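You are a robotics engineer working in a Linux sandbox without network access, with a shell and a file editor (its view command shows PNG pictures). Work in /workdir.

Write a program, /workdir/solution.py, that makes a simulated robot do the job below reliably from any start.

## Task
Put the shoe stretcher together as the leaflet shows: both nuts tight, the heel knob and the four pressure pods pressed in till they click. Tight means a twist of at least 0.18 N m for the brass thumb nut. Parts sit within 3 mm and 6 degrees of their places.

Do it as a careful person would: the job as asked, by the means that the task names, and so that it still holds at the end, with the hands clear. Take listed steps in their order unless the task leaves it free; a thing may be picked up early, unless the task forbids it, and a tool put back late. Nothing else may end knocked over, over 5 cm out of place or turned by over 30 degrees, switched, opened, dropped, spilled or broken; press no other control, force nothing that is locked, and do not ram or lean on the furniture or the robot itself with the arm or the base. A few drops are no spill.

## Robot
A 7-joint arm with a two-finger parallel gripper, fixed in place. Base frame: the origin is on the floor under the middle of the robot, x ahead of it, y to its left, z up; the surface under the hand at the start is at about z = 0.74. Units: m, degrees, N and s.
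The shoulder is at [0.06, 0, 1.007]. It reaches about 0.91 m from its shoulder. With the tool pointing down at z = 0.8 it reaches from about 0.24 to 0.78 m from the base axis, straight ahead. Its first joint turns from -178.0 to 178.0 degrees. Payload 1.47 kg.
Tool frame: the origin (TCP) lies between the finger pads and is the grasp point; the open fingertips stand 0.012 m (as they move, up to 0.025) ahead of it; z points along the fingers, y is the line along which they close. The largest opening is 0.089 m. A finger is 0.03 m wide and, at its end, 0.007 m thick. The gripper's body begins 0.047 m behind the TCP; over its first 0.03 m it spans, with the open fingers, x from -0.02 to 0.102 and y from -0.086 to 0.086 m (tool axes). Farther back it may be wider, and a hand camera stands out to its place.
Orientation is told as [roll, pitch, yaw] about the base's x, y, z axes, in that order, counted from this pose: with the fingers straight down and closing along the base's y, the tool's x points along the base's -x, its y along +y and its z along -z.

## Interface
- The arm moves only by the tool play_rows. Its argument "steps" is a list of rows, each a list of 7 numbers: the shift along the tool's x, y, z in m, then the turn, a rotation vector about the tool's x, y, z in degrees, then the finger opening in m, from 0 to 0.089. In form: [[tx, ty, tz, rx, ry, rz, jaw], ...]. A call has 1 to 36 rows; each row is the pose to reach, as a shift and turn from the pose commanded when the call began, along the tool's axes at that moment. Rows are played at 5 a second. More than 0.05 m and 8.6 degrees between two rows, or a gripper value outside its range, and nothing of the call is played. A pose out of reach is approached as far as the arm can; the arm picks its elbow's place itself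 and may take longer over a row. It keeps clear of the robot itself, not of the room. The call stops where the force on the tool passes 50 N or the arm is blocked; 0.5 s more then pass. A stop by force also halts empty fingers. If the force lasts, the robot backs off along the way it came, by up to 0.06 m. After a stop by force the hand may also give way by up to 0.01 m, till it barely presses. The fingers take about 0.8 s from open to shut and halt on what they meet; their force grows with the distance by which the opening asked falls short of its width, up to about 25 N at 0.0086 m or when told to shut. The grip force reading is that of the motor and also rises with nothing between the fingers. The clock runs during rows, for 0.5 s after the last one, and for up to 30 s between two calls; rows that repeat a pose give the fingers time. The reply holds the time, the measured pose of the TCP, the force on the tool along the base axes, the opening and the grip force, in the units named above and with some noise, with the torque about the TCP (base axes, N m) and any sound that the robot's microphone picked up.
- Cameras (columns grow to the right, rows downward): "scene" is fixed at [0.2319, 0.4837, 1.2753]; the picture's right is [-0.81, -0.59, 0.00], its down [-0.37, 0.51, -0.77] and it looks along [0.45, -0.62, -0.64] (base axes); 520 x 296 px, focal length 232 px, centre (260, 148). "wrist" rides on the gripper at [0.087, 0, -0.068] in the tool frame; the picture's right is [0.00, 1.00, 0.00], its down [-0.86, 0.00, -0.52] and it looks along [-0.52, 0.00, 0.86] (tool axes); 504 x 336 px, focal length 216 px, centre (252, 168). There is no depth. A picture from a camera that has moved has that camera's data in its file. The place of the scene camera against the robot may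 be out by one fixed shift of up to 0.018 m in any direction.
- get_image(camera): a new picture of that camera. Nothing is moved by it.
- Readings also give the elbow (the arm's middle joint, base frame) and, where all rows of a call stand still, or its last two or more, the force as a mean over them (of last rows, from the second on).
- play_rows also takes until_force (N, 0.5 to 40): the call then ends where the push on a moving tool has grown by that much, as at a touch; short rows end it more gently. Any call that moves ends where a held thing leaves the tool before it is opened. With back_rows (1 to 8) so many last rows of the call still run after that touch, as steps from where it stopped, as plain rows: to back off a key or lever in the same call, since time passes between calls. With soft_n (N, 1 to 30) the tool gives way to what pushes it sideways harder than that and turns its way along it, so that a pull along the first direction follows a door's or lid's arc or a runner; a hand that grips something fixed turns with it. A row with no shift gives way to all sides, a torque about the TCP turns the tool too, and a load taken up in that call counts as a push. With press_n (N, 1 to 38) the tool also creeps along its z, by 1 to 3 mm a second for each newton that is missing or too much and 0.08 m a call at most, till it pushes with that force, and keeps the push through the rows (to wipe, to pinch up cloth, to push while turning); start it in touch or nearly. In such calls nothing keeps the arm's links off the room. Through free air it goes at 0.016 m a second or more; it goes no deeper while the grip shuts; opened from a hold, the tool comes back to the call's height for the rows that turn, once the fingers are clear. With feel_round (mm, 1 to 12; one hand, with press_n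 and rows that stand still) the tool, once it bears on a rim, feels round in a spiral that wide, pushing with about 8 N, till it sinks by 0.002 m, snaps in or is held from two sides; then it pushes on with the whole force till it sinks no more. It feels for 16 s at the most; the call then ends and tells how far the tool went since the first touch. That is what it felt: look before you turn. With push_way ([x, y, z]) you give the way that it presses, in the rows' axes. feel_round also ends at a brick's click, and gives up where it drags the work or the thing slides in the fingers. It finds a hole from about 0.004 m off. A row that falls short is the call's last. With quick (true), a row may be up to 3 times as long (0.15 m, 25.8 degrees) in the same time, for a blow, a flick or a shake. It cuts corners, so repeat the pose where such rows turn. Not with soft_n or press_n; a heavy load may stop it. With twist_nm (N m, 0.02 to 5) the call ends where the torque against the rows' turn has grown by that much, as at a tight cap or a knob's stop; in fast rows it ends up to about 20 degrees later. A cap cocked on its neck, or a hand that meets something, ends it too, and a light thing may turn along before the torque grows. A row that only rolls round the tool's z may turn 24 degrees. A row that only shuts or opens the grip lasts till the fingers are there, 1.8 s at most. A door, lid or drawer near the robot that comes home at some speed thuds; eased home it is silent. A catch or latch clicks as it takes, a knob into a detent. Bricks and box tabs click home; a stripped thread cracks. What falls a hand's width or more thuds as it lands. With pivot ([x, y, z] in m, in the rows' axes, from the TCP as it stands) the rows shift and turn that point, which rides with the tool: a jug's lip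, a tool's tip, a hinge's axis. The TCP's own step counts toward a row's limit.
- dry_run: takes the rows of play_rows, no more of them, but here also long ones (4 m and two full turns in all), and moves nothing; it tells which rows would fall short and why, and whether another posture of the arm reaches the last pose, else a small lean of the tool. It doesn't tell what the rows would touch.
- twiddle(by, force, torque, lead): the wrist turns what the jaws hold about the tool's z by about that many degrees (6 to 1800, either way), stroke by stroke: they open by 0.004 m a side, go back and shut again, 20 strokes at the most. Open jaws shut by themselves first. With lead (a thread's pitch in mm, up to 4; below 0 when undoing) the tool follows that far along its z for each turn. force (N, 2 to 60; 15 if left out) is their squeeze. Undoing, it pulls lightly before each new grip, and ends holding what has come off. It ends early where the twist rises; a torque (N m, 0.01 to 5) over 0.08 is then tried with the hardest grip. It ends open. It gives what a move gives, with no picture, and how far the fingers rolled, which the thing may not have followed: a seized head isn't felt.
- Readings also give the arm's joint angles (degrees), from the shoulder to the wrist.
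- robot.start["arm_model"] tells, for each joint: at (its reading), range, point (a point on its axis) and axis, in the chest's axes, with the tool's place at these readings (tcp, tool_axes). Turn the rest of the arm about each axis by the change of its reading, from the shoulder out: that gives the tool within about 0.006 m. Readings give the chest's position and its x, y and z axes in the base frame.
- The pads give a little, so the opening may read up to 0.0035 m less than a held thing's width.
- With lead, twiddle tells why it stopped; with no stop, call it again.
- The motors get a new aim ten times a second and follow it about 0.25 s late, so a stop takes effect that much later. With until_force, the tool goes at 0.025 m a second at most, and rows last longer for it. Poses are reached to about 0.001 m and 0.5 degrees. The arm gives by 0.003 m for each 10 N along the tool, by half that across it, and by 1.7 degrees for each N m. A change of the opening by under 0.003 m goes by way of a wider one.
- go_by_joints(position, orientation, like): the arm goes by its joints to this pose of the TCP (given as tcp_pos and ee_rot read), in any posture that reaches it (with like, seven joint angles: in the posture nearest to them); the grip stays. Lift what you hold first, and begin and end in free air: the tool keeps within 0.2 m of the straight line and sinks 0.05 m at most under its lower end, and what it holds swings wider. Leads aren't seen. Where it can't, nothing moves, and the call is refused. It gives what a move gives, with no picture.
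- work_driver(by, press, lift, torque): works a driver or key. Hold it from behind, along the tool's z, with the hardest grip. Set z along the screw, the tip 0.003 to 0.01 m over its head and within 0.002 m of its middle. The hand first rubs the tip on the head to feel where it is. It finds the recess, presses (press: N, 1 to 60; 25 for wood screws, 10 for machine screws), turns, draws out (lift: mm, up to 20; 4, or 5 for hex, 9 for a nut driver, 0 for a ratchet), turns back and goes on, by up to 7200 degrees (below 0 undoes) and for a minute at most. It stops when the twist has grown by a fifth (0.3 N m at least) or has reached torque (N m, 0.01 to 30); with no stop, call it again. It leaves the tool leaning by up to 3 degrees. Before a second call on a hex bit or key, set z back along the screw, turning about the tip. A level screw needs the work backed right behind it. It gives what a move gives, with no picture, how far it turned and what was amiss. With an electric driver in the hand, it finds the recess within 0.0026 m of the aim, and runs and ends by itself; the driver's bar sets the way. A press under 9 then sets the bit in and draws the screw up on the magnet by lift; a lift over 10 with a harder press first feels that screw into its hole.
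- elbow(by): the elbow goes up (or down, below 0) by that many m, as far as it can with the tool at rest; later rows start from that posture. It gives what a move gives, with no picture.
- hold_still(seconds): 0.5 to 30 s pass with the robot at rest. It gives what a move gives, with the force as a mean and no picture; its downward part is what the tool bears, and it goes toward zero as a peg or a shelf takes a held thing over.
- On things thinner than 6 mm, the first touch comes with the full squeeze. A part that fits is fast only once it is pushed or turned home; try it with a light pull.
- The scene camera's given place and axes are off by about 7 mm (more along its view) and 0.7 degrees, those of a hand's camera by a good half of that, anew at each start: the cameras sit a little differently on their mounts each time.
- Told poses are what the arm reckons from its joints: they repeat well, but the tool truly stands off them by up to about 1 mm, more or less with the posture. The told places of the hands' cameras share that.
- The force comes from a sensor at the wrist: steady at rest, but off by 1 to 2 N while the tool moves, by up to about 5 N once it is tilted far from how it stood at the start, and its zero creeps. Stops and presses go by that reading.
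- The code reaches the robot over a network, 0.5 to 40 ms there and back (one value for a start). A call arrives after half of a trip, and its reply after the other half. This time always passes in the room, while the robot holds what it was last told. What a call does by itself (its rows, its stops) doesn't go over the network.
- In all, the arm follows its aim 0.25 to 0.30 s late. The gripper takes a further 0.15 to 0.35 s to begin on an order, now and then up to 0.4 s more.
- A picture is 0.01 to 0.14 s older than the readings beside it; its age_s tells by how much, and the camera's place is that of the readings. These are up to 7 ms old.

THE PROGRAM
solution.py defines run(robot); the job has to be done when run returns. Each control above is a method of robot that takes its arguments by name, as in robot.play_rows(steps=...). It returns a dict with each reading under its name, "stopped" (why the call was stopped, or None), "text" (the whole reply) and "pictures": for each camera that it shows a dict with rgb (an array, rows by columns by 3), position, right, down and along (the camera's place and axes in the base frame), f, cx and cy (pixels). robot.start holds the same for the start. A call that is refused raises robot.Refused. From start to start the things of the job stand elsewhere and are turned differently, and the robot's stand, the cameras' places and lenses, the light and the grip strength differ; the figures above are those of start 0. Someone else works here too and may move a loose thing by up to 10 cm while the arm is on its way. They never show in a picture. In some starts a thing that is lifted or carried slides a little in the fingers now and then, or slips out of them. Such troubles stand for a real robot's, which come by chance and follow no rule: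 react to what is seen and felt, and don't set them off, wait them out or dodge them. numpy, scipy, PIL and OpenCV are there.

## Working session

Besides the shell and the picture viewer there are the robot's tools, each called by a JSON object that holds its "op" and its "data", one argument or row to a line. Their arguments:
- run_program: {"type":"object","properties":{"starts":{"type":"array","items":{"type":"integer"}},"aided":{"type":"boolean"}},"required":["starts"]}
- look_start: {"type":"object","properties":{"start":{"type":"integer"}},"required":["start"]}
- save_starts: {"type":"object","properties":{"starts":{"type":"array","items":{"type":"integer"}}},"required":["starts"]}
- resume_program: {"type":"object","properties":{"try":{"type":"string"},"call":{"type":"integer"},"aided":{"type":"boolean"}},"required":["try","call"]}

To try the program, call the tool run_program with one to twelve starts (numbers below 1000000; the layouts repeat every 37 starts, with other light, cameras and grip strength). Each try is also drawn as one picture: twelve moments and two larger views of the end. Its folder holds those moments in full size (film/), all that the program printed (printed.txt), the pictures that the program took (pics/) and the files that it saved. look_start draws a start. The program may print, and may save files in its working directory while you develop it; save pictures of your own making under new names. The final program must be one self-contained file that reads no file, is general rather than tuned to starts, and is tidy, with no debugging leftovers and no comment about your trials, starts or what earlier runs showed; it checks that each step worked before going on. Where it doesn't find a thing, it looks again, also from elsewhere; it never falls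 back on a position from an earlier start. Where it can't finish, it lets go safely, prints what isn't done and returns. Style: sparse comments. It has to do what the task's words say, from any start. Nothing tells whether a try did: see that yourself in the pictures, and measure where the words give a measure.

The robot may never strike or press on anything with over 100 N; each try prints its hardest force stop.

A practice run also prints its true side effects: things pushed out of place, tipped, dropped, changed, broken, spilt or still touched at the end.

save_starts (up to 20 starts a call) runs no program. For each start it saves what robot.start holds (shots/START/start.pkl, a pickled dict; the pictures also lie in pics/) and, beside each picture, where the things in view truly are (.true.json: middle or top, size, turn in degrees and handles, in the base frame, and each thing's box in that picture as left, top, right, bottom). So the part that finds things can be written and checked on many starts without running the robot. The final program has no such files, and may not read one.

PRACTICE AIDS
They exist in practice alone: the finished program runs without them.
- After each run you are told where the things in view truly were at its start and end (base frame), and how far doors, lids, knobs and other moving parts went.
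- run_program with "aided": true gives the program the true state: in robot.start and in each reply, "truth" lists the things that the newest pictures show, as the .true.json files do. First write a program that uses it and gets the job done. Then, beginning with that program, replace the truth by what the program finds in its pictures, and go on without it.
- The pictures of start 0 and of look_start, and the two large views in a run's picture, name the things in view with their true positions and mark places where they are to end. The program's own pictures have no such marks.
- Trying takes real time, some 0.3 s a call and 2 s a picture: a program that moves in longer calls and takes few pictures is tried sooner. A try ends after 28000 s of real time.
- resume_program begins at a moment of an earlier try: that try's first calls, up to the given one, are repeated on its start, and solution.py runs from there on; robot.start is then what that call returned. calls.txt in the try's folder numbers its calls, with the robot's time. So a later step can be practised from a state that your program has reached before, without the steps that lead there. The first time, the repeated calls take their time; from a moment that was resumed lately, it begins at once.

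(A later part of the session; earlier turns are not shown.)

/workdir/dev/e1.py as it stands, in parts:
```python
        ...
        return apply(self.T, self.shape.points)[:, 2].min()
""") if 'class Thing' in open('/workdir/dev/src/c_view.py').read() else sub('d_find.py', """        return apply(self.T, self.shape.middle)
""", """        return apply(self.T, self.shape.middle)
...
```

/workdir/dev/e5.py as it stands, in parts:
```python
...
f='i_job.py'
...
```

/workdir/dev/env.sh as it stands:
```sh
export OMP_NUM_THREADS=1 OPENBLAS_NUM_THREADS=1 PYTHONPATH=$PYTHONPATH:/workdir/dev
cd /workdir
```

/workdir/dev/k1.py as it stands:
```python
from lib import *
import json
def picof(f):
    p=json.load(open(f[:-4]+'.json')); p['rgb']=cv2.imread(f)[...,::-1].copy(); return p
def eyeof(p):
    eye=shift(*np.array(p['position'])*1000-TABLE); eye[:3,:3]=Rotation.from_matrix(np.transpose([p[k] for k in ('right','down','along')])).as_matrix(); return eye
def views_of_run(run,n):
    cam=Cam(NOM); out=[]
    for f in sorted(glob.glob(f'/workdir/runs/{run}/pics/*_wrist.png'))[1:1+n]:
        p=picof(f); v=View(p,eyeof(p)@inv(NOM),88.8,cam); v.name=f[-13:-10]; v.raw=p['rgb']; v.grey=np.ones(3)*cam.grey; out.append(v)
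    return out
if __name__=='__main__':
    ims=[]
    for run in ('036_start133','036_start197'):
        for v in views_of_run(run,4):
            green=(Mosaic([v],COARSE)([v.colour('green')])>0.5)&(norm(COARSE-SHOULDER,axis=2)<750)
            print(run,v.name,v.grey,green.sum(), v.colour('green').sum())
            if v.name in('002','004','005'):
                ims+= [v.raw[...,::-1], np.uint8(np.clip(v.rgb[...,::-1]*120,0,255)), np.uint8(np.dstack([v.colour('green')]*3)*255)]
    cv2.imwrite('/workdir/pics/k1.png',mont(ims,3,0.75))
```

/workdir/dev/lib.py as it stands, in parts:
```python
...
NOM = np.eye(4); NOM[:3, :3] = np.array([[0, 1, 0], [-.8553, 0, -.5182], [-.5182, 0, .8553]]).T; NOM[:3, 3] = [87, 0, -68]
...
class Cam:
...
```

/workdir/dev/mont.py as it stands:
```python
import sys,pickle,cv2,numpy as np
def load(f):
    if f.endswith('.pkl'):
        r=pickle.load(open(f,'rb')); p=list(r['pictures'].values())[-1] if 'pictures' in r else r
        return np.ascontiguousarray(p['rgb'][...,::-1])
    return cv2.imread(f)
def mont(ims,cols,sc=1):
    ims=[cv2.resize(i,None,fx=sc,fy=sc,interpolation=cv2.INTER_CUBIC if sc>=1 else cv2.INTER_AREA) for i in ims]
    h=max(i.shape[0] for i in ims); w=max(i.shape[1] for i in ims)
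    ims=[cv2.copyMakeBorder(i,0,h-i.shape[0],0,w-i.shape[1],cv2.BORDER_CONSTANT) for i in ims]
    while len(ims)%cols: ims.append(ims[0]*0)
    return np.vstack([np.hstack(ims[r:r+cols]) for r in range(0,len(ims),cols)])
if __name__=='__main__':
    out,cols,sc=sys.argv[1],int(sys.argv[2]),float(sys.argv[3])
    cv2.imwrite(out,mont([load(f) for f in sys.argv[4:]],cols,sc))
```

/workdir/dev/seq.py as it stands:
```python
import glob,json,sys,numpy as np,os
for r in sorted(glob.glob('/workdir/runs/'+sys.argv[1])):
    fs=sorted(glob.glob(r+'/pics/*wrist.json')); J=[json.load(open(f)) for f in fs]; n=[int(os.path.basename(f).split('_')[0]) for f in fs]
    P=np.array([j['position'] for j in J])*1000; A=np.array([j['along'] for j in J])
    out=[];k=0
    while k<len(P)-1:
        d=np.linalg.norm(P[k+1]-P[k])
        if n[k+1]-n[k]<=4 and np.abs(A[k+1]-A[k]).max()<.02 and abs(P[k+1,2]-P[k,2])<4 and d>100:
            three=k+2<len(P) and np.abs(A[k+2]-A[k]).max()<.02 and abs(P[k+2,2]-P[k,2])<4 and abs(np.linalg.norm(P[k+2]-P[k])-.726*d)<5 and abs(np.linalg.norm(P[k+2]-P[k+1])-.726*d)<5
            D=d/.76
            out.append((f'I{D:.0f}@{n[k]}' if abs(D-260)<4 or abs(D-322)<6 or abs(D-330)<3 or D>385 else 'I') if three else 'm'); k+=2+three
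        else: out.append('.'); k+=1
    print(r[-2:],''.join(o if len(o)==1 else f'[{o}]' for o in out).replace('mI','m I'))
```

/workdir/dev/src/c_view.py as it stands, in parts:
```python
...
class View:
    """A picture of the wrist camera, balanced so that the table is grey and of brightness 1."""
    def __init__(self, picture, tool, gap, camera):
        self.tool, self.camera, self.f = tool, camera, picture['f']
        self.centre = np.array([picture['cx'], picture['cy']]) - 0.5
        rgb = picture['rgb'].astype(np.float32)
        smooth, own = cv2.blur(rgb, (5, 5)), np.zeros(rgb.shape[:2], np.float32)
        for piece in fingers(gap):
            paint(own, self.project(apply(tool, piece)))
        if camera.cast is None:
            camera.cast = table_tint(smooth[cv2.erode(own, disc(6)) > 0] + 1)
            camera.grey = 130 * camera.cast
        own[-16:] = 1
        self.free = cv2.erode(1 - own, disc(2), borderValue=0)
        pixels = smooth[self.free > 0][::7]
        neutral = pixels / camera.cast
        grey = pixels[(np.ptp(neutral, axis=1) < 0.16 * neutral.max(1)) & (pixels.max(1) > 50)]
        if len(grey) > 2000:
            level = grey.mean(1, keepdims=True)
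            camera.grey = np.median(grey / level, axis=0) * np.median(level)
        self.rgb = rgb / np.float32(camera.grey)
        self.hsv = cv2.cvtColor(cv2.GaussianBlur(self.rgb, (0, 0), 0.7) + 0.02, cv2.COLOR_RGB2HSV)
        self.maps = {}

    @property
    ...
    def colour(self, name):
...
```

View /workdir/pics/k6.png

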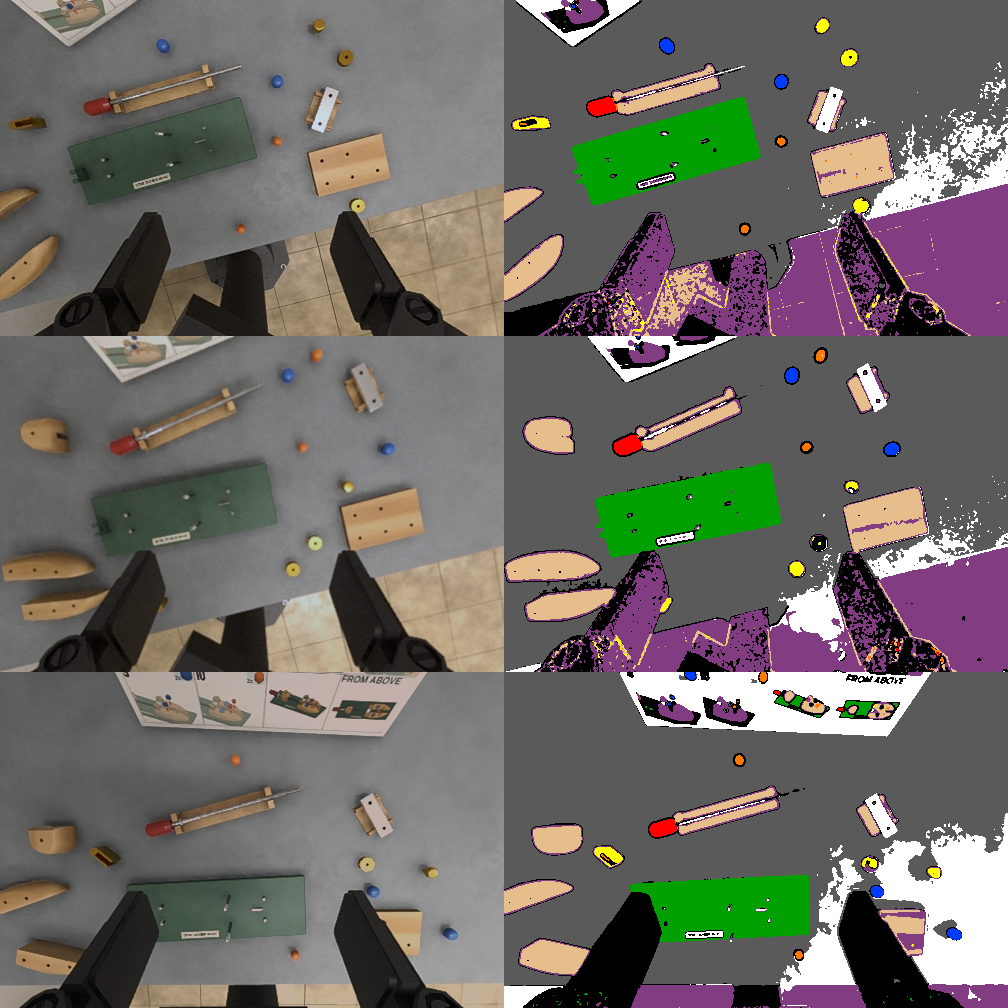

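```bash
cd /workdir && . dev/env.sh && python - <<'E'
import cv2
print('glaring nut, RGB', cv2.imread('runs/036_start197/pics/005_wrist.png')[203:205,312:316,::-1].reshape(-1,3).mean(0))
p='dev/src/c_view.py'; s=open(p).read()
s=s.replace('''        self.rgb = rgb / np.float32(camera.grey)
''','''        self.rgb = rgb / np.float32(camera.grey)
        glare = rgb[..., 0] > 245
        self.rgb[glare, 0] = self.rgb[glare].max(1)
''')
open(p,'w').write(s)
E
python - <<'E'
from k1 import *
v=views_of_run('036_start197',2)[1]; print('brass share', v.colour('brass')[202:212,309:319].mean())
p=picof('/workdir/runs/036_start197/pics/005_wrist.png'); p['rgb']=p['rgb']//2; View(p,eyeof(p)@inv(NOM),88.8,Cam(NOM)); print('no glare ok')
E
sh dev/build.sh final; python dev/seq.py '036*' | grep -o "^[^ ]*\|\[I26[^]]*\]" | tr '\n' ' '; sed -n '/^def hole_pairs/,/^$/p' solution.py
python - <<'E'
import glob,cv2
from mont import mont
ims=[]
for n in (102,106,130,136,152,157,162,186):
    im=cv2.imread(sorted(glob.glob(f'runs/036_start{n}/pics/*_wrist.png'),key=lambda f:int(f.split('/')[-1].split('_')[0]))[-2]); cv2.putText(im,str(n),(4,30),0,1,(0,0,255),2); ims.append(im)
cv2.imwrite('pics/sheet.png',mont(ims,4,.7))
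E
```

```text
glaring nut, RGB [255.    248.125 156.875]
brass share 0.10971485
no glare ok
02 06 [I261@614] 30 [I260@127] 33 36 52 57 62 [I261@264] [I263@404] 86 97 def hole_pairs(view, tops):
    """Poses of the link that two dark spots on a grey ground would suit."""
    value = view.hsv[..., 2]
    size = int(np.clip(6 * view.f / view.eye[2, 3], 3, 12))
    around = cv2.morphologyEx(value, cv2.MORPH_CLOSE, disc(size))
    _, _, stats, spots = cv2.connectedComponentsWithStats(np.uint8((value < 0.68 * around) & (around > 0.4)))
    pale = cv2.blur(view.hsv[..., 1], (3 * size,) * 2)
    compact = (stats[:, 2:4].max(1) <= 2.2 * np.minimum(stats[:, 2:4].min(1), size)) & (stats[:, 4] >= size ** 2 / 6)
    spots = spots[compact & (sample(pale, spots) < 0.2) & (sample(view.free, spots) > 0.5)]
    poses = []
    for top in tops:
        places = view.ground(spots, top)
        spacing = norm(places[:, None] - places, axis=2)
        for a, b in np.argwhere(np.triu(np.abs(spacing - 52) < 4.5)):
            along = np.linspace(spots[a], spots[b], 11)[2:-2]
            if sample(view.hsv[..., 1], along).max() < 0.2 and (sample(value / around, along) > 0.8).all():
                poses.append(shift(*(places[a] + places[b]) / 2 - UP * 7) @ rz(bearing(places[a] - places[b])))
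    return poses
```

View /workdir/pics/sheet.png

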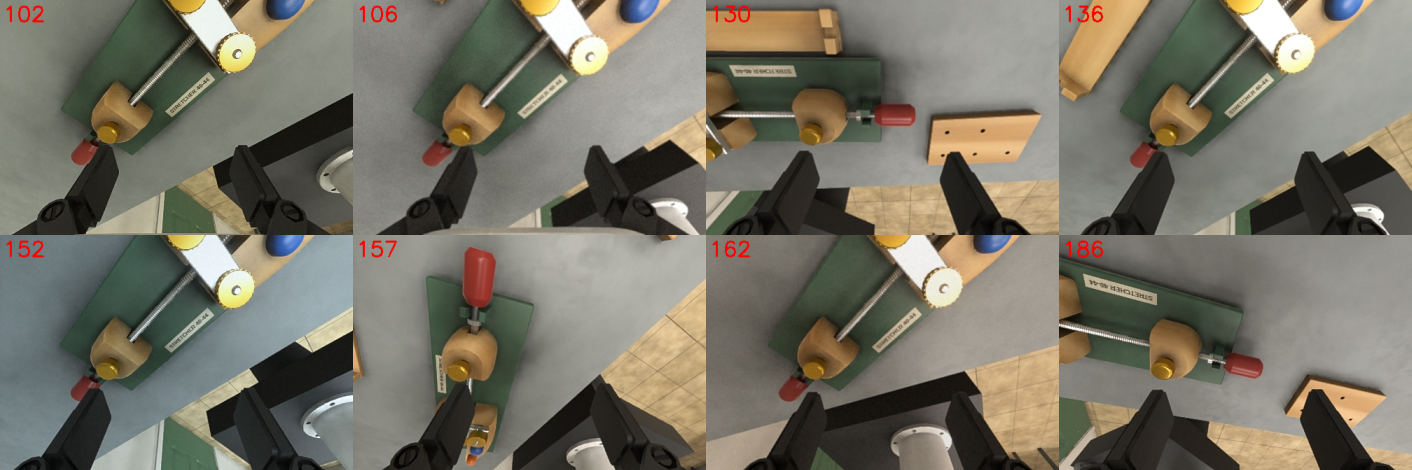

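{"op": "run_program", "data": {
  "starts": [133,197]
}}

```text
start 133: the program ran to its end; ended at 1216 s after 628 calls; force stops 0; side effects: none; picture: runs/038_start133/film.png
truly, at the start (base frame, m): stretcher bed middle [0.437, 0.406, 0.776], turned -44.0 degrees; brass wedge middle [0.361, 0.638, 0.753], turned 132.0 degrees; screw spindle middle [0.539, 0.454, 0.76], turned -45.0 degrees; heel block middle [0.151, 0.767, 0.762], turned 24.0 degrees; hinge link middle [0.65, 0.189, 0.754], turned -79.0 degrees; left toe block middle [0.193, 0.627, 0.758], turned -25.0 degrees; right toe block middle [0.114, 0.521, 0.758], turned -20.0 degrees; brass thumb nut middle [0.748, 0.203, 0.745], turned -1.0 degrees; blue pressure pod middle [0.602, 0.491, 0.75], turned -176.0 degrees; orange pressure pod middle [0.56, 0.233, 0.75], turned -147.0 degrees; brass thumb nut middle [0.532, 0.037, 0.745], turned -168.0 degrees; blue pressure pod middle [0.651, 0.287, 0.75], turned -14.0 degrees; orange pressure pod middle [0.382, 0.209, 0.75], turned -80.0 degrees; heel knob middle [0.764, 0.273, 0.751], turned 86.0 degrees
truly, at the end (base frame, m): stretcher bed middle [0.437, 0.406, 0.776], turned -44.0 degrees; brass wedge middle [0.491, 0.354, 0.768], turned -44.0 degrees; screw spindle middle [0.393, 0.449, 0.773], turned -44.0 degrees; heel block middle [0.364, 0.477, 0.777], turned -44.0 degrees; hinge link middle [0.455, 0.389, 0.794], turned -44.0 degrees; left toe block middle [0.517, 0.368, 0.773], turned -44.0 degrees; right toe block middle [0.476, 0.327, 0.773], turned -44.0 degrees; brass thumb nut middle [0.473, 0.407, 0.803], turned -17.0 degrees; blue pressure pod middle [0.504, 0.376, 0.794], turned 124.0 degrees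; orange pressure pod middle [0.527, 0.345, 0.794], turned 172.0 degrees; brass thumb nut middle [0.436, 0.37, 0.803], turned -166.0 degrees; blue pressure pod middle [0.468, 0.339, 0.794], turned -64.0 degrees; orange pressure pod middle [0.499, 0.317, 0.794], turned -138.0 degrees; heel knob middle [0.365, 0.475, 0.804], turned 99.0 degrees; spindle rest middle [0.536, 0.456, 0.752], turned -45.0 degrees

start 197: the program ran to its end; ended at 1181 s after 593 calls; force stops 0; side effects: none; picture: runs/038_start197/film.png
truly, at the start (base frame, m): stretcher bed middle [0.42, 0.349, 0.776], turned -49.0 degrees; brass wedge middle [0.229, 0.31, 0.753], turned -41.0 degrees; screw spindle middle [0.568, 0.422, 0.76], turned -38.0 degrees; heel block middle [0.418, 0.62, 0.762], turned -57.0 degrees; hinge link middle [0.767, 0.177, 0.754], turned -32.0 degrees; left toe block middle [0.208, 0.518, 0.758], turned -57.0 degrees; right toe block middle [0.15, 0.452, 0.758], turned -54.0 degrees; brass thumb nut middle [0.424, 0.116, 0.745], turned 163.0 degrees; blue pressure pod middle [0.719, 0.305, 0.75], turned -7.0 degrees; orange pressure pod middle [0.628, 0.22, 0.75], turned 170.0 degrees; brass thumb nut middle [0.489, 0.107, 0.745], turned -67.0 degrees; blue pressure pod middle [0.7, 0.087, 0.75], turned 26.0 degrees; orange pressure pod middle [0.771, 0.278, 0.75], turned 108.0 degrees; heel knob middle [0.607, 0.114, 0.751], turned -136.0 degrees
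truly, at the end (base frame, m): stretcher bed middle [0.42, 0.349, 0.776], turned -49.0 degrees; brass wedge middle [0.47, 0.292, 0.768], turned -49.0 degrees; screw spindle middle [0.379, 0.395, 0.773], turned -49.0 degrees; heel block middle [0.353, 0.426, 0.777], turned -48.0 degrees; hinge link middle [0.436, 0.331, 0.794], turned -49.0 degrees; left toe block middle [0.496, 0.306, 0.773], turned -49.0 degrees; right toe block middle [0.453, 0.268, 0.773], turned -49.0 degrees; brass thumb nut middle [0.456, 0.348, 0.803], turned 152.0 degrees; blue pressure pod middle [0.484, 0.314, 0.794], turned 53.0 degrees; orange pressure pod middle [0.505, 0.282, 0.794], turned 135.0 degrees; brass thumb nut middle [0.417, 0.314, 0.803], turned -56.0 degrees; blue pressure pod middle [0.446, 0.281, 0.794], turned 18.0 degrees; orange pressure pod middle [0.475, 0.256, 0.794], turned 153.0 degrees; heel knob middle [0.354, 0.424, 0.804], turned -110.0 degrees; spindle rest middle [0.565, 0.424, 0.752], turned -38.0 degrees
```

```bash
cd /workdir && cp solution.py dev/final_038.py && awk 'length>120' solution.py | wc -l && python -c "print([n%37 for n in (7411,23057,68213,140419,251903,377771,468011,590327,733333,905117)])"
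```

```text
0
[11, 6, 22, 4, 7, 1, 35, 29, 30, 23]
```

{"op": "run_program", "data": {
  "starts": [7411,23057,68213,140419,251903,377771,468011,590327,733333,905117]
}}

```text
start 7411: the program ran to its end; ended at 1147 s after 570 calls; force stops 0; side effects: none; picture: runs/039_start7411/film.png
truly, at the start (base frame, m): stretcher bed middle [0.362, 0.414, 0.776], turned -50.0 degrees; brass wedge middle [0.249, 0.627, 0.753], turned -98.0 degrees; screw spindle middle [0.437, 0.503, 0.76], turned -47.0 degrees; heel block middle [0.159, 0.432, 0.762], turned -169.0 degrees; hinge link middle [0.664, 0.322, 0.754], turned -45.0 degrees; left toe block middle [0.137, 0.592, 0.758], turned -33.0 degrees; right toe block middle [0.035, 0.587, 0.758], turned -47.0 degrees; brass thumb nut middle [0.523, 0.207, 0.745], turned -140.0 degrees; blue pressure pod middle [0.565, 0.26, 0.75], turned -169.0 degrees; brass thumb nut middle [0.698, 0.142, 0.745], turned 7.0 degrees; blue pressure pod middle [0.615, 0.412, 0.75], turned -88.0 degrees; orange pressure pod middle [0.384, 0.127, 0.75], turned -73.0 degrees; heel knob middle [0.595, 0.216, 0.751], turned 76.0 degrees; pod rack middle [0.483, 0.13, 0.747], turned -45.0 degrees; link rest middle [0.664, 0.322, 0.745], turned -45.0 degrees
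truly, at the end (base frame, m): stretcher bed middle [0.362, 0.413, 0.776], turned -50.0 degrees; brass wedge middle [0.411, 0.356, 0.768], turned -51.0 degrees; screw spindle middle [0.322, 0.461, 0.773], turned -50.0 degrees; heel block middle [0.296, 0.492, 0.777], turned -50.0 degrees; hinge link middle [0.378, 0.395, 0.794], turned -50.0 degrees; left toe block middle [0.438, 0.369, 0.773], turned -50.0 degrees; right toe block middle [0.393, 0.332, 0.773], turned -50.0 degrees; brass thumb nut middle [0.397, 0.412, 0.803], turned -133.0 degrees; blue pressure pod middle [0.427, 0.378, 0.794], turned -113.0 degrees; orange pressure pod middle [0.447, 0.345, 0.794], turned -98.0 degrees; brass thumb nut middle [0.358, 0.378, 0.803], turned -3.0 degrees; blue pressure pod middle [0.386, 0.345, 0.794], turned -137.0 degrees; orange pressure pod middle [0.415, 0.32, 0.794], turned -100.0 degrees; heel knob middle [0.297, 0.49, 0.804], turned 88.0 degrees; spindle rest middle [0.436, 0.506, 0.752], turned -46.0 degrees

start 23057: the program ran to its end; ended at 1215 s after 576 calls; force stops 0; side effects: none; picture: runs/039_start23057/film.png
truly, at the start (base frame, m): stretcher bed middle [0.318, 0.353, 0.776], turned 134.0 degrees; brass wedge middle [0.416, 0.399, 0.753], turned 100.0 degrees; screw spindle middle [0.485, 0.498, 0.76], turned -49.0 degrees; heel block middle [0.376, 0.499, 0.762], turned 97.0 degrees; hinge link middle [0.717, 0.386, 0.754], turned -46.0 degrees; left toe block middle [0.232, 0.632, 0.758], turned -41.0 degrees; right toe block middle [0.125, 0.626, 0.758], turned -45.0 degrees; brass thumb nut middle [0.65, 0.433, 0.745], turned 16.0 degrees; blue pressure pod middle [0.61, 0.38, 0.75], turned -44.0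 degrees; orange pressure pod middle [0.624, 0.341, 0.75], turned -47.0 degrees; brass thumb nut middle [0.68, 0.055, 0.745], turned 117.0 degrees; blue pressure pod middle [0.582, 0.151, 0.756], turned 25.0 degrees; orange pressure pod middle [0.582, 0.284, 0.75], turned 169.0 degrees; heel knob middle [0.518, 0.302, 0.751], turned 154.0 degrees
truly, at the end (base frame, m): stretcher bed middle [0.318, 0.353, 0.776], turned 134.0 degrees; brass wedge middle [0.266, 0.406, 0.768], turned 135.0 degrees; screw spindle middle [0.362, 0.308, 0.773], turned 134.0 degrees; heel block middle [0.389, 0.28, 0.777], turned 134.0 degrees; hinge link middle [0.301, 0.37, 0.794], turned -45.0 degrees; left toe block middle [0.24, 0.392, 0.773], turned 135.0 degrees; right toe block middle [0.281, 0.433, 0.773], turned 134.0 degrees; brass thumb nut middle [0.283, 0.352, 0.803], turned 2.0 degrees; blue pressure pod middle [0.252, 0.384, 0.794], turned 4.0 degrees; orange pressure pod middle [0.259, 0.443, 0.794], turned -39.0 degrees; brass thumb nut middle [0.32, 0.388, 0.803], turned 124.0 degrees; blue pressure pod middle [0.289, 0.42, 0.794], turned 15.0 degrees; orange pressure pod middle [0.23, 0.415, 0.794], turned -138.0 degrees; heel knob middle [0.387, 0.282, 0.804], turned 159.0 degrees; spindle rest middle [0.482, 0.5, 0.752], turned -49.0 degrees; pod rack middle [0.503, 0.142, 0.747], turned -30.0 degrees

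start 68213: the program ran to its end; ended at 1519 s after 731 calls; force stops 0; side effects: none; picture: runs/039_start68213/film.png
truly, at the start (base frame, m): stretcher bed middle [0.437, 0.406, 0.776], turned -44.0 degrees; brass wedge middle [0.361, 0.638, 0.753], turned 132.0 degrees; screw spindle middle [0.539, 0.454, 0.76], turned -45.0 degrees; heel block middle [0.151, 0.767, 0.762], turned 24.0 degrees; hinge link middle [0.65, 0.189, 0.754], turned -79.0 degrees; left toe block middle [0.193, 0.627, 0.758], turned -25.0 degrees; right toe block middle [0.114, 0.521, 0.758], turned -20.0 degrees; brass thumb nut middle [0.748, 0.203, 0.745], turned -1.0 degrees; blue pressure pod middle [0.602, 0.491, 0.75], turned -176.0 degrees; brass thumb nut middle [0.532, 0.037, 0.745], turned -168.0 degrees; blue pressure pod middle [0.651, 0.287, 0.75], turned -14.0 degrees; orange pressure pod middle [0.382, 0.209, 0.75], turned -80.0 degrees; heel knob middle [0.764, 0.273, 0.751], turned 86.0 degrees
truly, at the end (base frame, m): stretcher bed middle [0.437, 0.406, 0.776], turned -44.0 degrees; brass wedge middle [0.491, 0.354, 0.768], turned -43.0 degrees; screw spindle middle [0.394, 0.449, 0.773], turned -44.0 degrees; heel block middle [0.364, 0.476, 0.777], turned -44.0 degrees; hinge link middle [0.455, 0.389, 0.794], turned -44.0 degrees; left toe block middle [0.517, 0.37, 0.773], turned -44.0 degrees; right toe block middle [0.476, 0.327, 0.773], turned -45.0 degrees; brass thumb nut middle [0.473, 0.408, 0.803], turned -5.0 degrees; blue pressure pod middle [0.504, 0.378, 0.794], turned -131.0 degrees; orange pressure pod middle [0.527, 0.347, 0.794], turned -170.0 degrees; brass thumb nut middle [0.436, 0.37, 0.803], turned -159.0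 degrees; blue pressure pod middle [0.468, 0.34, 0.794], turned -47.0 degrees; orange pressure pod middle [0.499, 0.317, 0.794], turned -114.0 degrees; heel knob middle [0.366, 0.475, 0.804], turned 100.0 degrees; spindle rest middle [0.536, 0.456, 0.752], turned -44.0 degrees

start 140419: the program ran to its end; ended at 1362 s after 698 calls; force stops 0; side effects: none; picture: runs/039_start140419/film.png
truly, at the start (base frame, m): stretcher bed middle [0.431, 0.063, 0.776], turned -87.0 degrees; brass wedge middle [0.536, 0.263, 0.753], turned 48.0 degrees; screw spindle middle [0.616, 0.045, 0.76], turned -75.0 degrees; heel block middle [0.565, 0.346, 0.762], turned 0.0 degrees; hinge link middle [0.605, -0.222, 0.754], turned -58.0 degrees; left toe block middle [0.465, 0.417, 0.758], turned -71.0 degrees; right toe block middle [0.332, 0.354, 0.758], turned -104.0 degrees; brass thumb nut middle [0.307, -0.262, 0.745], turned -175.0 degrees; blue pressure pod middle [0.465, -0.226, 0.75], turned 101.0 degrees; orange pressure pod middle [0.702, 0.026, 0.75], turned 144.0 degrees; brass thumb nut middle [0.516, -0.213, 0.745], turned -87.0 degrees; blue pressure pod middle [0.382, -0.376, 0.75], turned 77.0 degrees; orange pressure pod middle [0.341, -0.083, 0.75], turned 99.0 degrees; heel knob middle [0.502, -0.326, 0.751], turned -176.0 degrees; spindle rest middle [0.614, 0.048, 0.752], turned -75.0 degrees
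truly, at the end (base frame, m): stretcher bed middle [0.431, 0.063, 0.776], turned -87.0 degrees; brass wedge middle [0.435, -0.011, 0.768], turned -87.0 degrees; screw spindle middle [0.428, 0.124, 0.773], turned -87.0 degrees; heel block middle [0.427, 0.165, 0.777], turned -87.0 degrees; hinge link middle [0.433, 0.039, 0.794], turned -87.0 degrees; left toe block middle [0.464, -0.018, 0.773], turned -87.0 degrees; right toe block middle [0.406, -0.02, 0.773], turned -87.0 degrees; brass thumb nut middle [0.406, 0.038, 0.803], turned 170.0 degrees; blue pressure pod middle [0.46, -0.004, 0.794], turned 73.0 degrees; brass thumb nut middle [0.458, 0.041, 0.803], turned -108.0 degrees; blue pressure pod middle [0.409, -0.006, 0.794], turned 70.0 degrees; heel knob middle [0.427, 0.163, 0.804], turned -171.0 degrees; spindle rest middle [0.615, 0.049, 0.752], turned -75.0 degrees

start 251903: the program ran to its end; ended at 1544 s after 820 calls; force stops 0; side effects: none; picture: runs/039_start251903/film.png
truly, at the start (base frame, m): stretcher bed middle [0.342, 0.407, 0.776], turned -49.0 degrees; brass wedge middle [0.103, 0.743, 0.753], turned -49.0 degrees; screw spindle middle [0.439, 0.489, 0.76], turned -39.0 degrees; heel block middle [0.178, 0.364, 0.762], turned -144.0 degrees; hinge link middle [0.524, 0.28, 0.754], turned -46.0 degrees; left toe block middle [0.194, 0.667, 0.758], turned -38.0 degrees; right toe block middle [0.036, 0.547, 0.758], turned -70.0 degrees; brass thumb nut middle [0.783, 0.397, 0.745], turned -170.0 degrees; blue pressure pod middle [0.343, 0.17, 0.75], turned 168.0 degrees; brass thumb nut middle [0.65, 0.306, 0.745], turned -65.0 degrees; blue pressure pod middle [0.314, 0.232, 0.75], turned 15.0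 degrees; orange pressure pod middle [0.579, 0.136, 0.75], turned 177.0 degrees; heel knob middle [0.581, 0.226, 0.751], turned 141.0 degrees; link rest middle [0.524, 0.28, 0.745], turned -46.0 degrees; spindle rest middle [0.436, 0.49, 0.752], turned -39.0 degrees; pod rack middle [0.518, 0.094, 0.747], turned -45.0 degrees
truly, at the end (base frame, m): stretcher bed middle [0.342, 0.407, 0.776], turned -49.0 degrees; brass wedge middle [0.391, 0.351, 0.768], turned -49.0 degrees; screw spindle middle [0.301, 0.454, 0.773], turned -49.0 degrees; heel block middle [0.274, 0.484, 0.777], turned -49.0 degrees; hinge link middle [0.358, 0.389, 0.794], turned -49.0 degrees; left toe block middle [0.417, 0.364, 0.773], turned -49.0 degrees; right toe block middle [0.375, 0.326, 0.773], turned -49.0 degrees; brass thumb nut middle [0.338, 0.372, 0.803], turned -147.0 degrees; blue pressure pod middle [0.367, 0.339, 0.794], turned -142.0 degrees; orange pressure pod middle [0.397, 0.314, 0.794], turned 43.0 degrees; brass thumb nut middle [0.377, 0.406, 0.803], turned -74.0 degrees; blue pressure pod middle [0.405, 0.373, 0.794], turned 58.0 degrees; orange pressure pod middle [0.426, 0.34, 0.794], turned 154.0 degrees; heel knob middle [0.276, 0.483, 0.804], turned 162.0 degrees; spindle rest middle [0.436, 0.49, 0.752], turned -39.0 degrees; link rest middle [0.524, 0.28, 0.745], turned -46.0 degrees

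start 377771: the program ran to its end; ended at 1271 s after 646 calls; force stops 0; side effects: none; picture: runs/039_start377771/film.png
truly, at the start (base frame, m): stretcher bed middle [0.269, 0.422, 0.776], turned 135.0 degrees; brass wedge middle [0.172, 0.749, 0.753], turned 121.0 degrees; screw spindle middle [0.361, 0.538, 0.76], turned -54.0 degrees; heel block middle [0.024, 0.49, 0.762], turned 29.0 degrees; hinge link middle [0.596, 0.38, 0.754], turned -66.0 degrees; left toe block middle [0.105, 0.628, 0.758], turned -61.0 degrees; right toe block middle [0.044, 0.572, 0.758], turned -41.0 degrees; brass thumb nut middle [0.575, 0.271, 0.745], turned 104.0 degrees; blue pressure pod middle [0.648, 0.09, 0.75], turned 108.0 degrees; orange pressure pod middle [0.533, 0.322, 0.75], turned -163.0 degrees; brass thumb nut middle [0.526, 0.229, 0.745], turned -101.0 degrees; blue pressure pod middle [0.271, 0.237, 0.75], turned 27.0 degrees; orange pressure pod middle [0.23, 0.308, 0.75], turned 106.0 degrees; heel knob middle [0.668, 0.431, 0.751], turned -49.0 degrees; spindle rest middle [0.359, 0.54, 0.752], turned -54.0 degrees; leaflet middle [0.452, 0.722, 0.873], turned -36.0 degrees
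truly, at the end (base frame, m): stretcher bed middle [0.269, 0.422, 0.776], turned 135.0 degrees; brass wedge middle [0.216, 0.475, 0.768], turned 135.0 degrees; screw spindle middle [0.312, 0.378, 0.773], turned 135.0 degrees; heel block middle [0.341, 0.349, 0.777], turned 135.0 degrees; hinge link middle [0.253, 0.439, 0.794], turned -45.0 degrees; left toe block middle [0.19, 0.46, 0.773], turned 135.0 degrees; right toe block middle [0.232, 0.501, 0.773], turned 135.0 degrees; brass thumb nut middle [0.271, 0.457, 0.803], turned 106.0 degrees; blue pressure pod middle [0.24, 0.489, 0.794], turned 89.0 degrees; orange pressure pod middle [0.209, 0.512, 0.794], turned 166.0 degrees; brass thumb nut middle [0.234, 0.421, 0.803], turned -120.0 degrees; blue pressure pod middle [0.203, 0.452, 0.794], turned 65.0 degrees; orange pressure pod middle [0.18, 0.483, 0.794], turned 138.0 degrees; heel knob middle [0.34, 0.351, 0.804], turned -34.0 degrees; spindle rest middle [0.359, 0.541, 0.752], turned -54.0 degrees; link rest middle [0.596, 0.38, 0.745], turned -66.0 degrees

start 468011: the program ran to its end; ended at 1319 s after 672 calls; force stops 0; side effects: none; picture: runs/039_start468011/film.png
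truly, at the start (base frame, m): stretcher bed middle [0.488, 0.29, 0.776], turned -42.0 degrees; brass wedge middle [0.364, 0.499, 0.753], turned 79.0 degrees; screw spindle middle [0.563, 0.364, 0.76], turned -44.0 degrees; heel block middle [0.402, 0.569, 0.762], turned 107.0 degrees; hinge link middle [0.752, 0.304, 0.754], turned -13.0 degrees; left toe block middle [0.248, 0.52, 0.758], turned -40.0 degrees; right toe block middle [0.141, 0.442, 0.758], turned -40.0 degrees; brass thumb nut middle [0.839, 0.089, 0.745], turned 152.0 degrees; blue pressure pod middle [0.487, 0.063, 0.75], turned -21.0 degrees; orange pressure pod middle [0.412, 0.135, 0.75], turned 56.0 degrees; brass thumb nut middle [0.662, 0.124, 0.745], turned 71.0 degrees; orange pressure pod middle [0.382, 0.218, 0.75], turned 137.0 degrees; heel knob middle [0.687, -0.087, 0.751], turned -119.0 degrees; spindle rest middle [0.56, 0.365, 0.752], turned -44.0 degrees
truly, at the end (base frame, m): stretcher bed middle [0.488, 0.29, 0.776], turned -42.0 degrees; brass wedge middle [0.544, 0.24, 0.768], turned -42.0 degrees; screw spindle middle [0.443, 0.331, 0.773], turned -42.0 degrees; heel block middle [0.413, 0.359, 0.777], turned -42.0 degrees; hinge link middle [0.506, 0.275, 0.794], turned -42.0 degrees; left toe block middle [0.569, 0.256, 0.773], turned -42.0 degrees; right toe block middle [0.53, 0.213, 0.773], turned -42.0 degrees; brass thumb nut middle [0.488, 0.254, 0.803], turned 112.0 degrees; blue pressure pod middle [0.556, 0.264, 0.794], turned -14.0 degrees; orange pressure pod middle [0.58, 0.234, 0.794], turned 86.0 degrees; brass thumb nut middle [0.523, 0.293, 0.803], turned 61.0 degrees; blue pressure pod middle [0.521, 0.225, 0.794], turned 67.0 degrees; orange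 pressure pod middle [0.554, 0.204, 0.794], turned 113.0 degrees; heel knob middle [0.414, 0.357, 0.804], turned -113.0 degrees; spindle rest middle [0.562, 0.366, 0.752], turned -43.0 degrees; leaflet middle [0.639, 0.608, 0.873], turned -50.0 degrees

start 590327: the program ran to its end; ended at 1286 s after 657 calls; force stops 0; side effects: none; picture: runs/039_start590327/film.png
truly, at the start (base frame, m): stretcher bed middle [0.366, 0.433, 0.776], turned -63.0 degrees; brass wedge middle [0.209, 0.395, 0.753], turned 140.0 degrees; screw spindle middle [0.472, 0.524, 0.76], turned -45.0 degrees; heel block middle [0.514, 0.575, 0.762], turned 52.0 degrees; hinge link middle [0.614, 0.316, 0.754], turned -47.0 degrees; left toe block middle [0.185, 0.634, 0.758], turned -62.0 degrees; right toe block middle [0.09, 0.588, 0.758], turned -25.0 degrees; brass thumb nut middle [0.635, 0.466, 0.745], turned 41.0 degrees; blue pressure pod middle [0.602, 0.069, 0.75], turned 26.0 degrees; orange pressure pod middle [0.374, 0.205, 0.75], turned -10.0 degrees; brass thumb nut middle [0.708, 0.168, 0.745], turned -86.0 degrees; blue pressure pod middle [0.513, 0.096, 0.75], turned -126.0 degrees; orange pressure pod middle [0.32, 0.239, 0.75], turned 139.0 degrees; heel knob middle [0.773, 0.39, 0.751], turned -4.0 degrees; pod rack middle [0.559, 0.167, 0.747], turned -54.0 degrees
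truly, at the end (base frame, m): stretcher bed middle [0.366, 0.433, 0.776], turned -63.0 degrees; brass wedge middle [0.4, 0.366, 0.768], turned -63.0 degrees; screw spindle middle [0.338, 0.488, 0.773], turned -63.0 degrees; heel block middle [0.319, 0.524, 0.777], turned -63.0 degrees; hinge link middle [0.376, 0.412, 0.794], turned -63.0 degrees; left toe block middle [0.43, 0.373, 0.773], turned -63.0 degrees; right toe block middle [0.379, 0.346, 0.773], turned -62.0 degrees; brass thumb nut middle [0.4, 0.424, 0.803], turned 21.0 degrees; blue pressure pod middle [0.375, 0.361, 0.794], turned -12.0 degrees; orange pressure pod middle [0.432, 0.348, 0.794], turned 29.0 degrees; brass thumb nut middle [0.354, 0.4, 0.803], turned -96.0 degrees; blue pressure pod middle [0.42, 0.385, 0.794], turned -60.0 degrees; orange pressure pod middle [0.398, 0.33, 0.794], turned -159.0 degrees; heel knob middle [0.32, 0.522, 0.804], turned 4.0 degrees; spindle rest middle [0.469, 0.526, 0.752], turned -45.0 degrees

start 733333: the program ran to its end; ended at 1190 s after 572 calls; force stops 0; side effects: none; picture: runs/039_start733333/film.png
truly, at the start (base frame, m): stretcher bed middle [0.444, -0.13, 0.776], turned -91.0 degrees; brass wedge middle [0.662, 0.207, 0.753], turned -153.0 degrees; screw spindle middle [0.547, -0.036, 0.76], turned -94.0 degrees; heel block middle [0.547, 0.222, 0.762], turned -131.0 degrees; hinge link middle [0.584, -0.387, 0.754], turned -91.0 degrees; left toe block middle [0.446, 0.256, 0.758], turned -106.0 degrees; right toe block middle [0.273, 0.244, 0.758], turned -98.0 degrees; brass thumb nut middle [0.628, -0.234, 0.745], turned 93.0 degrees; blue pressure pod middle [0.329, -0.104, 0.75], turned 75.0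 degrees; orange pressure pod middle [0.331, -0.199, 0.75], turned -152.0 degrees; brass thumb nut middle [0.47, -0.43, 0.745], turned 121.0 degrees; blue pressure pod middle [0.499, -0.499, 0.75], turned -16.0 degrees; orange pressure pod middle [0.269, -0.585, 0.75], turned 32.0 degrees; spindle rest middle [0.547, -0.032, 0.752], turned -94.0 degrees; pod rack middle [0.333, -0.4, 0.747], turned -90.0 degrees; link rest middle [0.584, -0.387, 0.745], turned -91.0 degrees
truly, at the end (base frame, m): stretcher bed middle [0.444, -0.13, 0.776], turned -91.0 degrees; brass wedge middle [0.443, -0.205, 0.768], turned -90.0 degrees; screw spindle middle [0.445, -0.068, 0.773], turned -91.0 degrees; heel block middle [0.445, -0.027, 0.777], turned -91.0 degrees; hinge link middle [0.443, -0.153, 0.794], turned -91.0 degrees; left toe block middle [0.471, -0.213, 0.773], turned -91.0 degrees; right toe block middle [0.414, -0.211, 0.773], turned -91.0 degrees; brass thumb nut middle [0.47, -0.154, 0.803], turned 75.0 degrees; blue pressure pod middle [0.468, -0.198, 0.794], turned 31.0 degrees; orange pressure pod middle [0.462, -0.236, 0.794], turned 171.0 degrees; blue pressure pod middle [0.417, -0.197, 0.794], turned -34.0 degrees; orange pressure pod middle [0.422, -0.235, 0.794], turned 57.0 degrees; heel knob middle [0.445, -0.029, 0.804], turned 10.0 degrees; spindle rest middle [0.547, -0.032, 0.752], turned -94.0 degrees; leaflet middle [0.846, -0.113, 0.873], turned -82.0 degrees

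start 905117: the program ran to its end; ended at 1270 s after 605 calls; force stops 0; side effects: none; picture: runs/039_start905117/film.png
truly, at the start (base frame, m): stretcher bed middle [0.395, -0.004, 0.776], turned -82.0 degrees; brass wedge middle [0.694, 0.233, 0.753], turned 101.0 degrees; screw spindle middle [0.589, -0.006, 0.76], turned -75.0 degrees; heel block middle [0.557, 0.253, 0.762], turned -136.0 degrees; hinge link middle [0.457, -0.251, 0.754], turned -102.0 degrees; left toe block middle [0.44, 0.293, 0.758], turned -104.0 degrees; right toe block middle [0.304, 0.261, 0.758], turned -67.0 degrees; brass thumb nut middle [0.501, -0.385, 0.745], turned 135.0 degrees; blue pressure pod middle [0.333, -0.261, 0.75], turned 53.0 degrees; orange pressure pod middle [0.415, -0.331, 0.75], turned 102.0 degrees; brass thumb nut middle [0.277, -0.236, 0.745], turned -179.0 degrees; orange pressure pod middle [0.491, -0.435, 0.75], turned -5.0 degrees; heel knob middle [0.613, -0.449, 0.751], turned -28.0 degrees; pod rack middle [0.333, -0.35, 0.747], turned -90.0 degrees; link rest middle [0.457, -0.251, 0.745], turned -102.0 degrees
truly, at the end (base frame, m): stretcher bed middle [0.395, -0.004, 0.776], turned -82.0 degrees; screw spindle middle [0.386, 0.058, 0.773], turned -82.0 degrees; heel block middle [0.38, 0.097, 0.777], turned -81.0 degrees; hinge link middle [0.398, -0.027, 0.794], turned -81.0 degrees; left toe block middle [0.435, -0.081, 0.773], turned -82.0 degrees; right toe block middle [0.378, -0.09, 0.773], turned -82.0 degrees; brass thumb nut middle [0.373, -0.031, 0.803], turned 158.0 degrees; brass thumb nut middle [0.424, -0.023, 0.803], turned 171.0 degrees; heel knob middle [0.381, 0.095, 0.804], turned 9.0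 degrees; spindle rest middle [0.588, -0.003, 0.752], turned -75.0 degrees
```

```bash
cd /workdir && . dev/env.sh && cmp solution.py dev/final_038.py && wc -c runs/039*/printed.txt | tail -1; for r in runs/039_*; do echo -n "${r##*start}: "; python dev/seq.py "${r##*/}" | grep -o "\[I26[^]]*\]" | tr '\n' ' '; echo; done; cat dev/seq.py; sed -n '/^STEPS/,/^$/p' solution.py
python - <<'E'
import glob,cv2
from mont import mont
ims=[]
for n in (140419,733333,905117):
    fs=sorted(glob.glob(f'runs/039_start{n}/pics/*_wrist.png'),key=lambda f:int(f.split('/')[-1].split('_')[0]))
    for f in fs[-6:-3]:
        im=cv2.imread(f); cv2.putText(im,str(n),(4,30),0,1,(0,0,255),2); ims.append(im)
cv2.imwrite('pics/sheet.png',mont(ims,3,.9))
E
```

```text
0 total
140419: [I262@334] 
23057: 
251903: [I260@172] [I261@260] 
377771: [I263@258] 
468011: [I261@132] [I260@421] 
590327: 
68213: [I262@278] 
733333: 
7411: 
905117: 
import glob,json,sys,numpy as np,os
for r in sorted(glob.glob('/workdir/runs/'+sys.argv[1])):
    fs=sorted(glob.glob(r+'/pics/*wrist.json')); J=[json.load(open(f)) for f in fs]; n=[int(os.path.basename(f).split('_')[0]) for f in fs]
    P=np.array([j['position'] for j in J])*1000; A=np.array([j['along'] for j in J])
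    out=[];k=0
    while k<len(P)-1:
        d=np.linalg.norm(P[k+1]-P[k])
        if n[k+1]-n[k]<=4 and np.abs(A[k+1]-A[k]).max()<.02 and abs(P[k+1,2]-P[k,2])<4 and d>100:
            three=k+2<len(P) and np.abs(A[k+2]-A[k]).max()<.02 and abs(P[k+2,2]-P[k,2])<4 and abs(np.linalg.norm(P[k+2]-P[k])-.726*d)<5 and abs(np.linalg.norm(P[k+2]-P[k+1])-.726*d)<5
            D=d/.76
            out.append((f'I{D:.0f}@{n[k]}' if abs(D-260)<4 or abs(D-322)<6 or abs(D-330)<3 or D>385 else 'I') if three else 'm'); k+=2+three
        else: out.append('.'); k+=1
    print(r[-2:],''.join(o if len(o)==1 else f'[{o}]' for o in out).replace('mI','m I'))
STEPS = [Step(WEDGE, shift(75, 0, 15), 5.5, 0, (12, 0, 27)),
         Step(SPINDLE, shift(-61.7, 0, 33), 13, 2, (-18, 0, 3.7)),
         Step(HEEL, shift(-100, 0, 15), 22, 1, (0, 0, 45)),
         Step(LEFT_TOE, shift(24, 26, 15), 56.5, 12, (26, 0, 36)),
         Step(RIGHT_TOE, shift(24, -26, 15), 56.5, 12, (26, 0, 36)),
         Step(LINK, shift(24, 0, 51) @ rz(90), 20.5, 7, (0, 0, 7)),
         *(Step(NUT, shift(24, y, 58), 13.5, 6.5, None) for y in (26, -26)),
         Step(KNOB, shift(-100, 0, 52), PEG, 3.2, (0, 0, 22.8)),
         *(Step(BLUE, shift(68, y, 43), PEG, 3.2, (0, 0, 21)) for y in (26, -26)),
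         *(Step(ORANGE, shift(106, y, 43), PEG, 3.2, (0, 0, 21)) for y in (20, -20))]
SLIDE = np.eye(6)[[0, 2, 4]]
TIGHT = 0.185
PATIENCE = 5400
```

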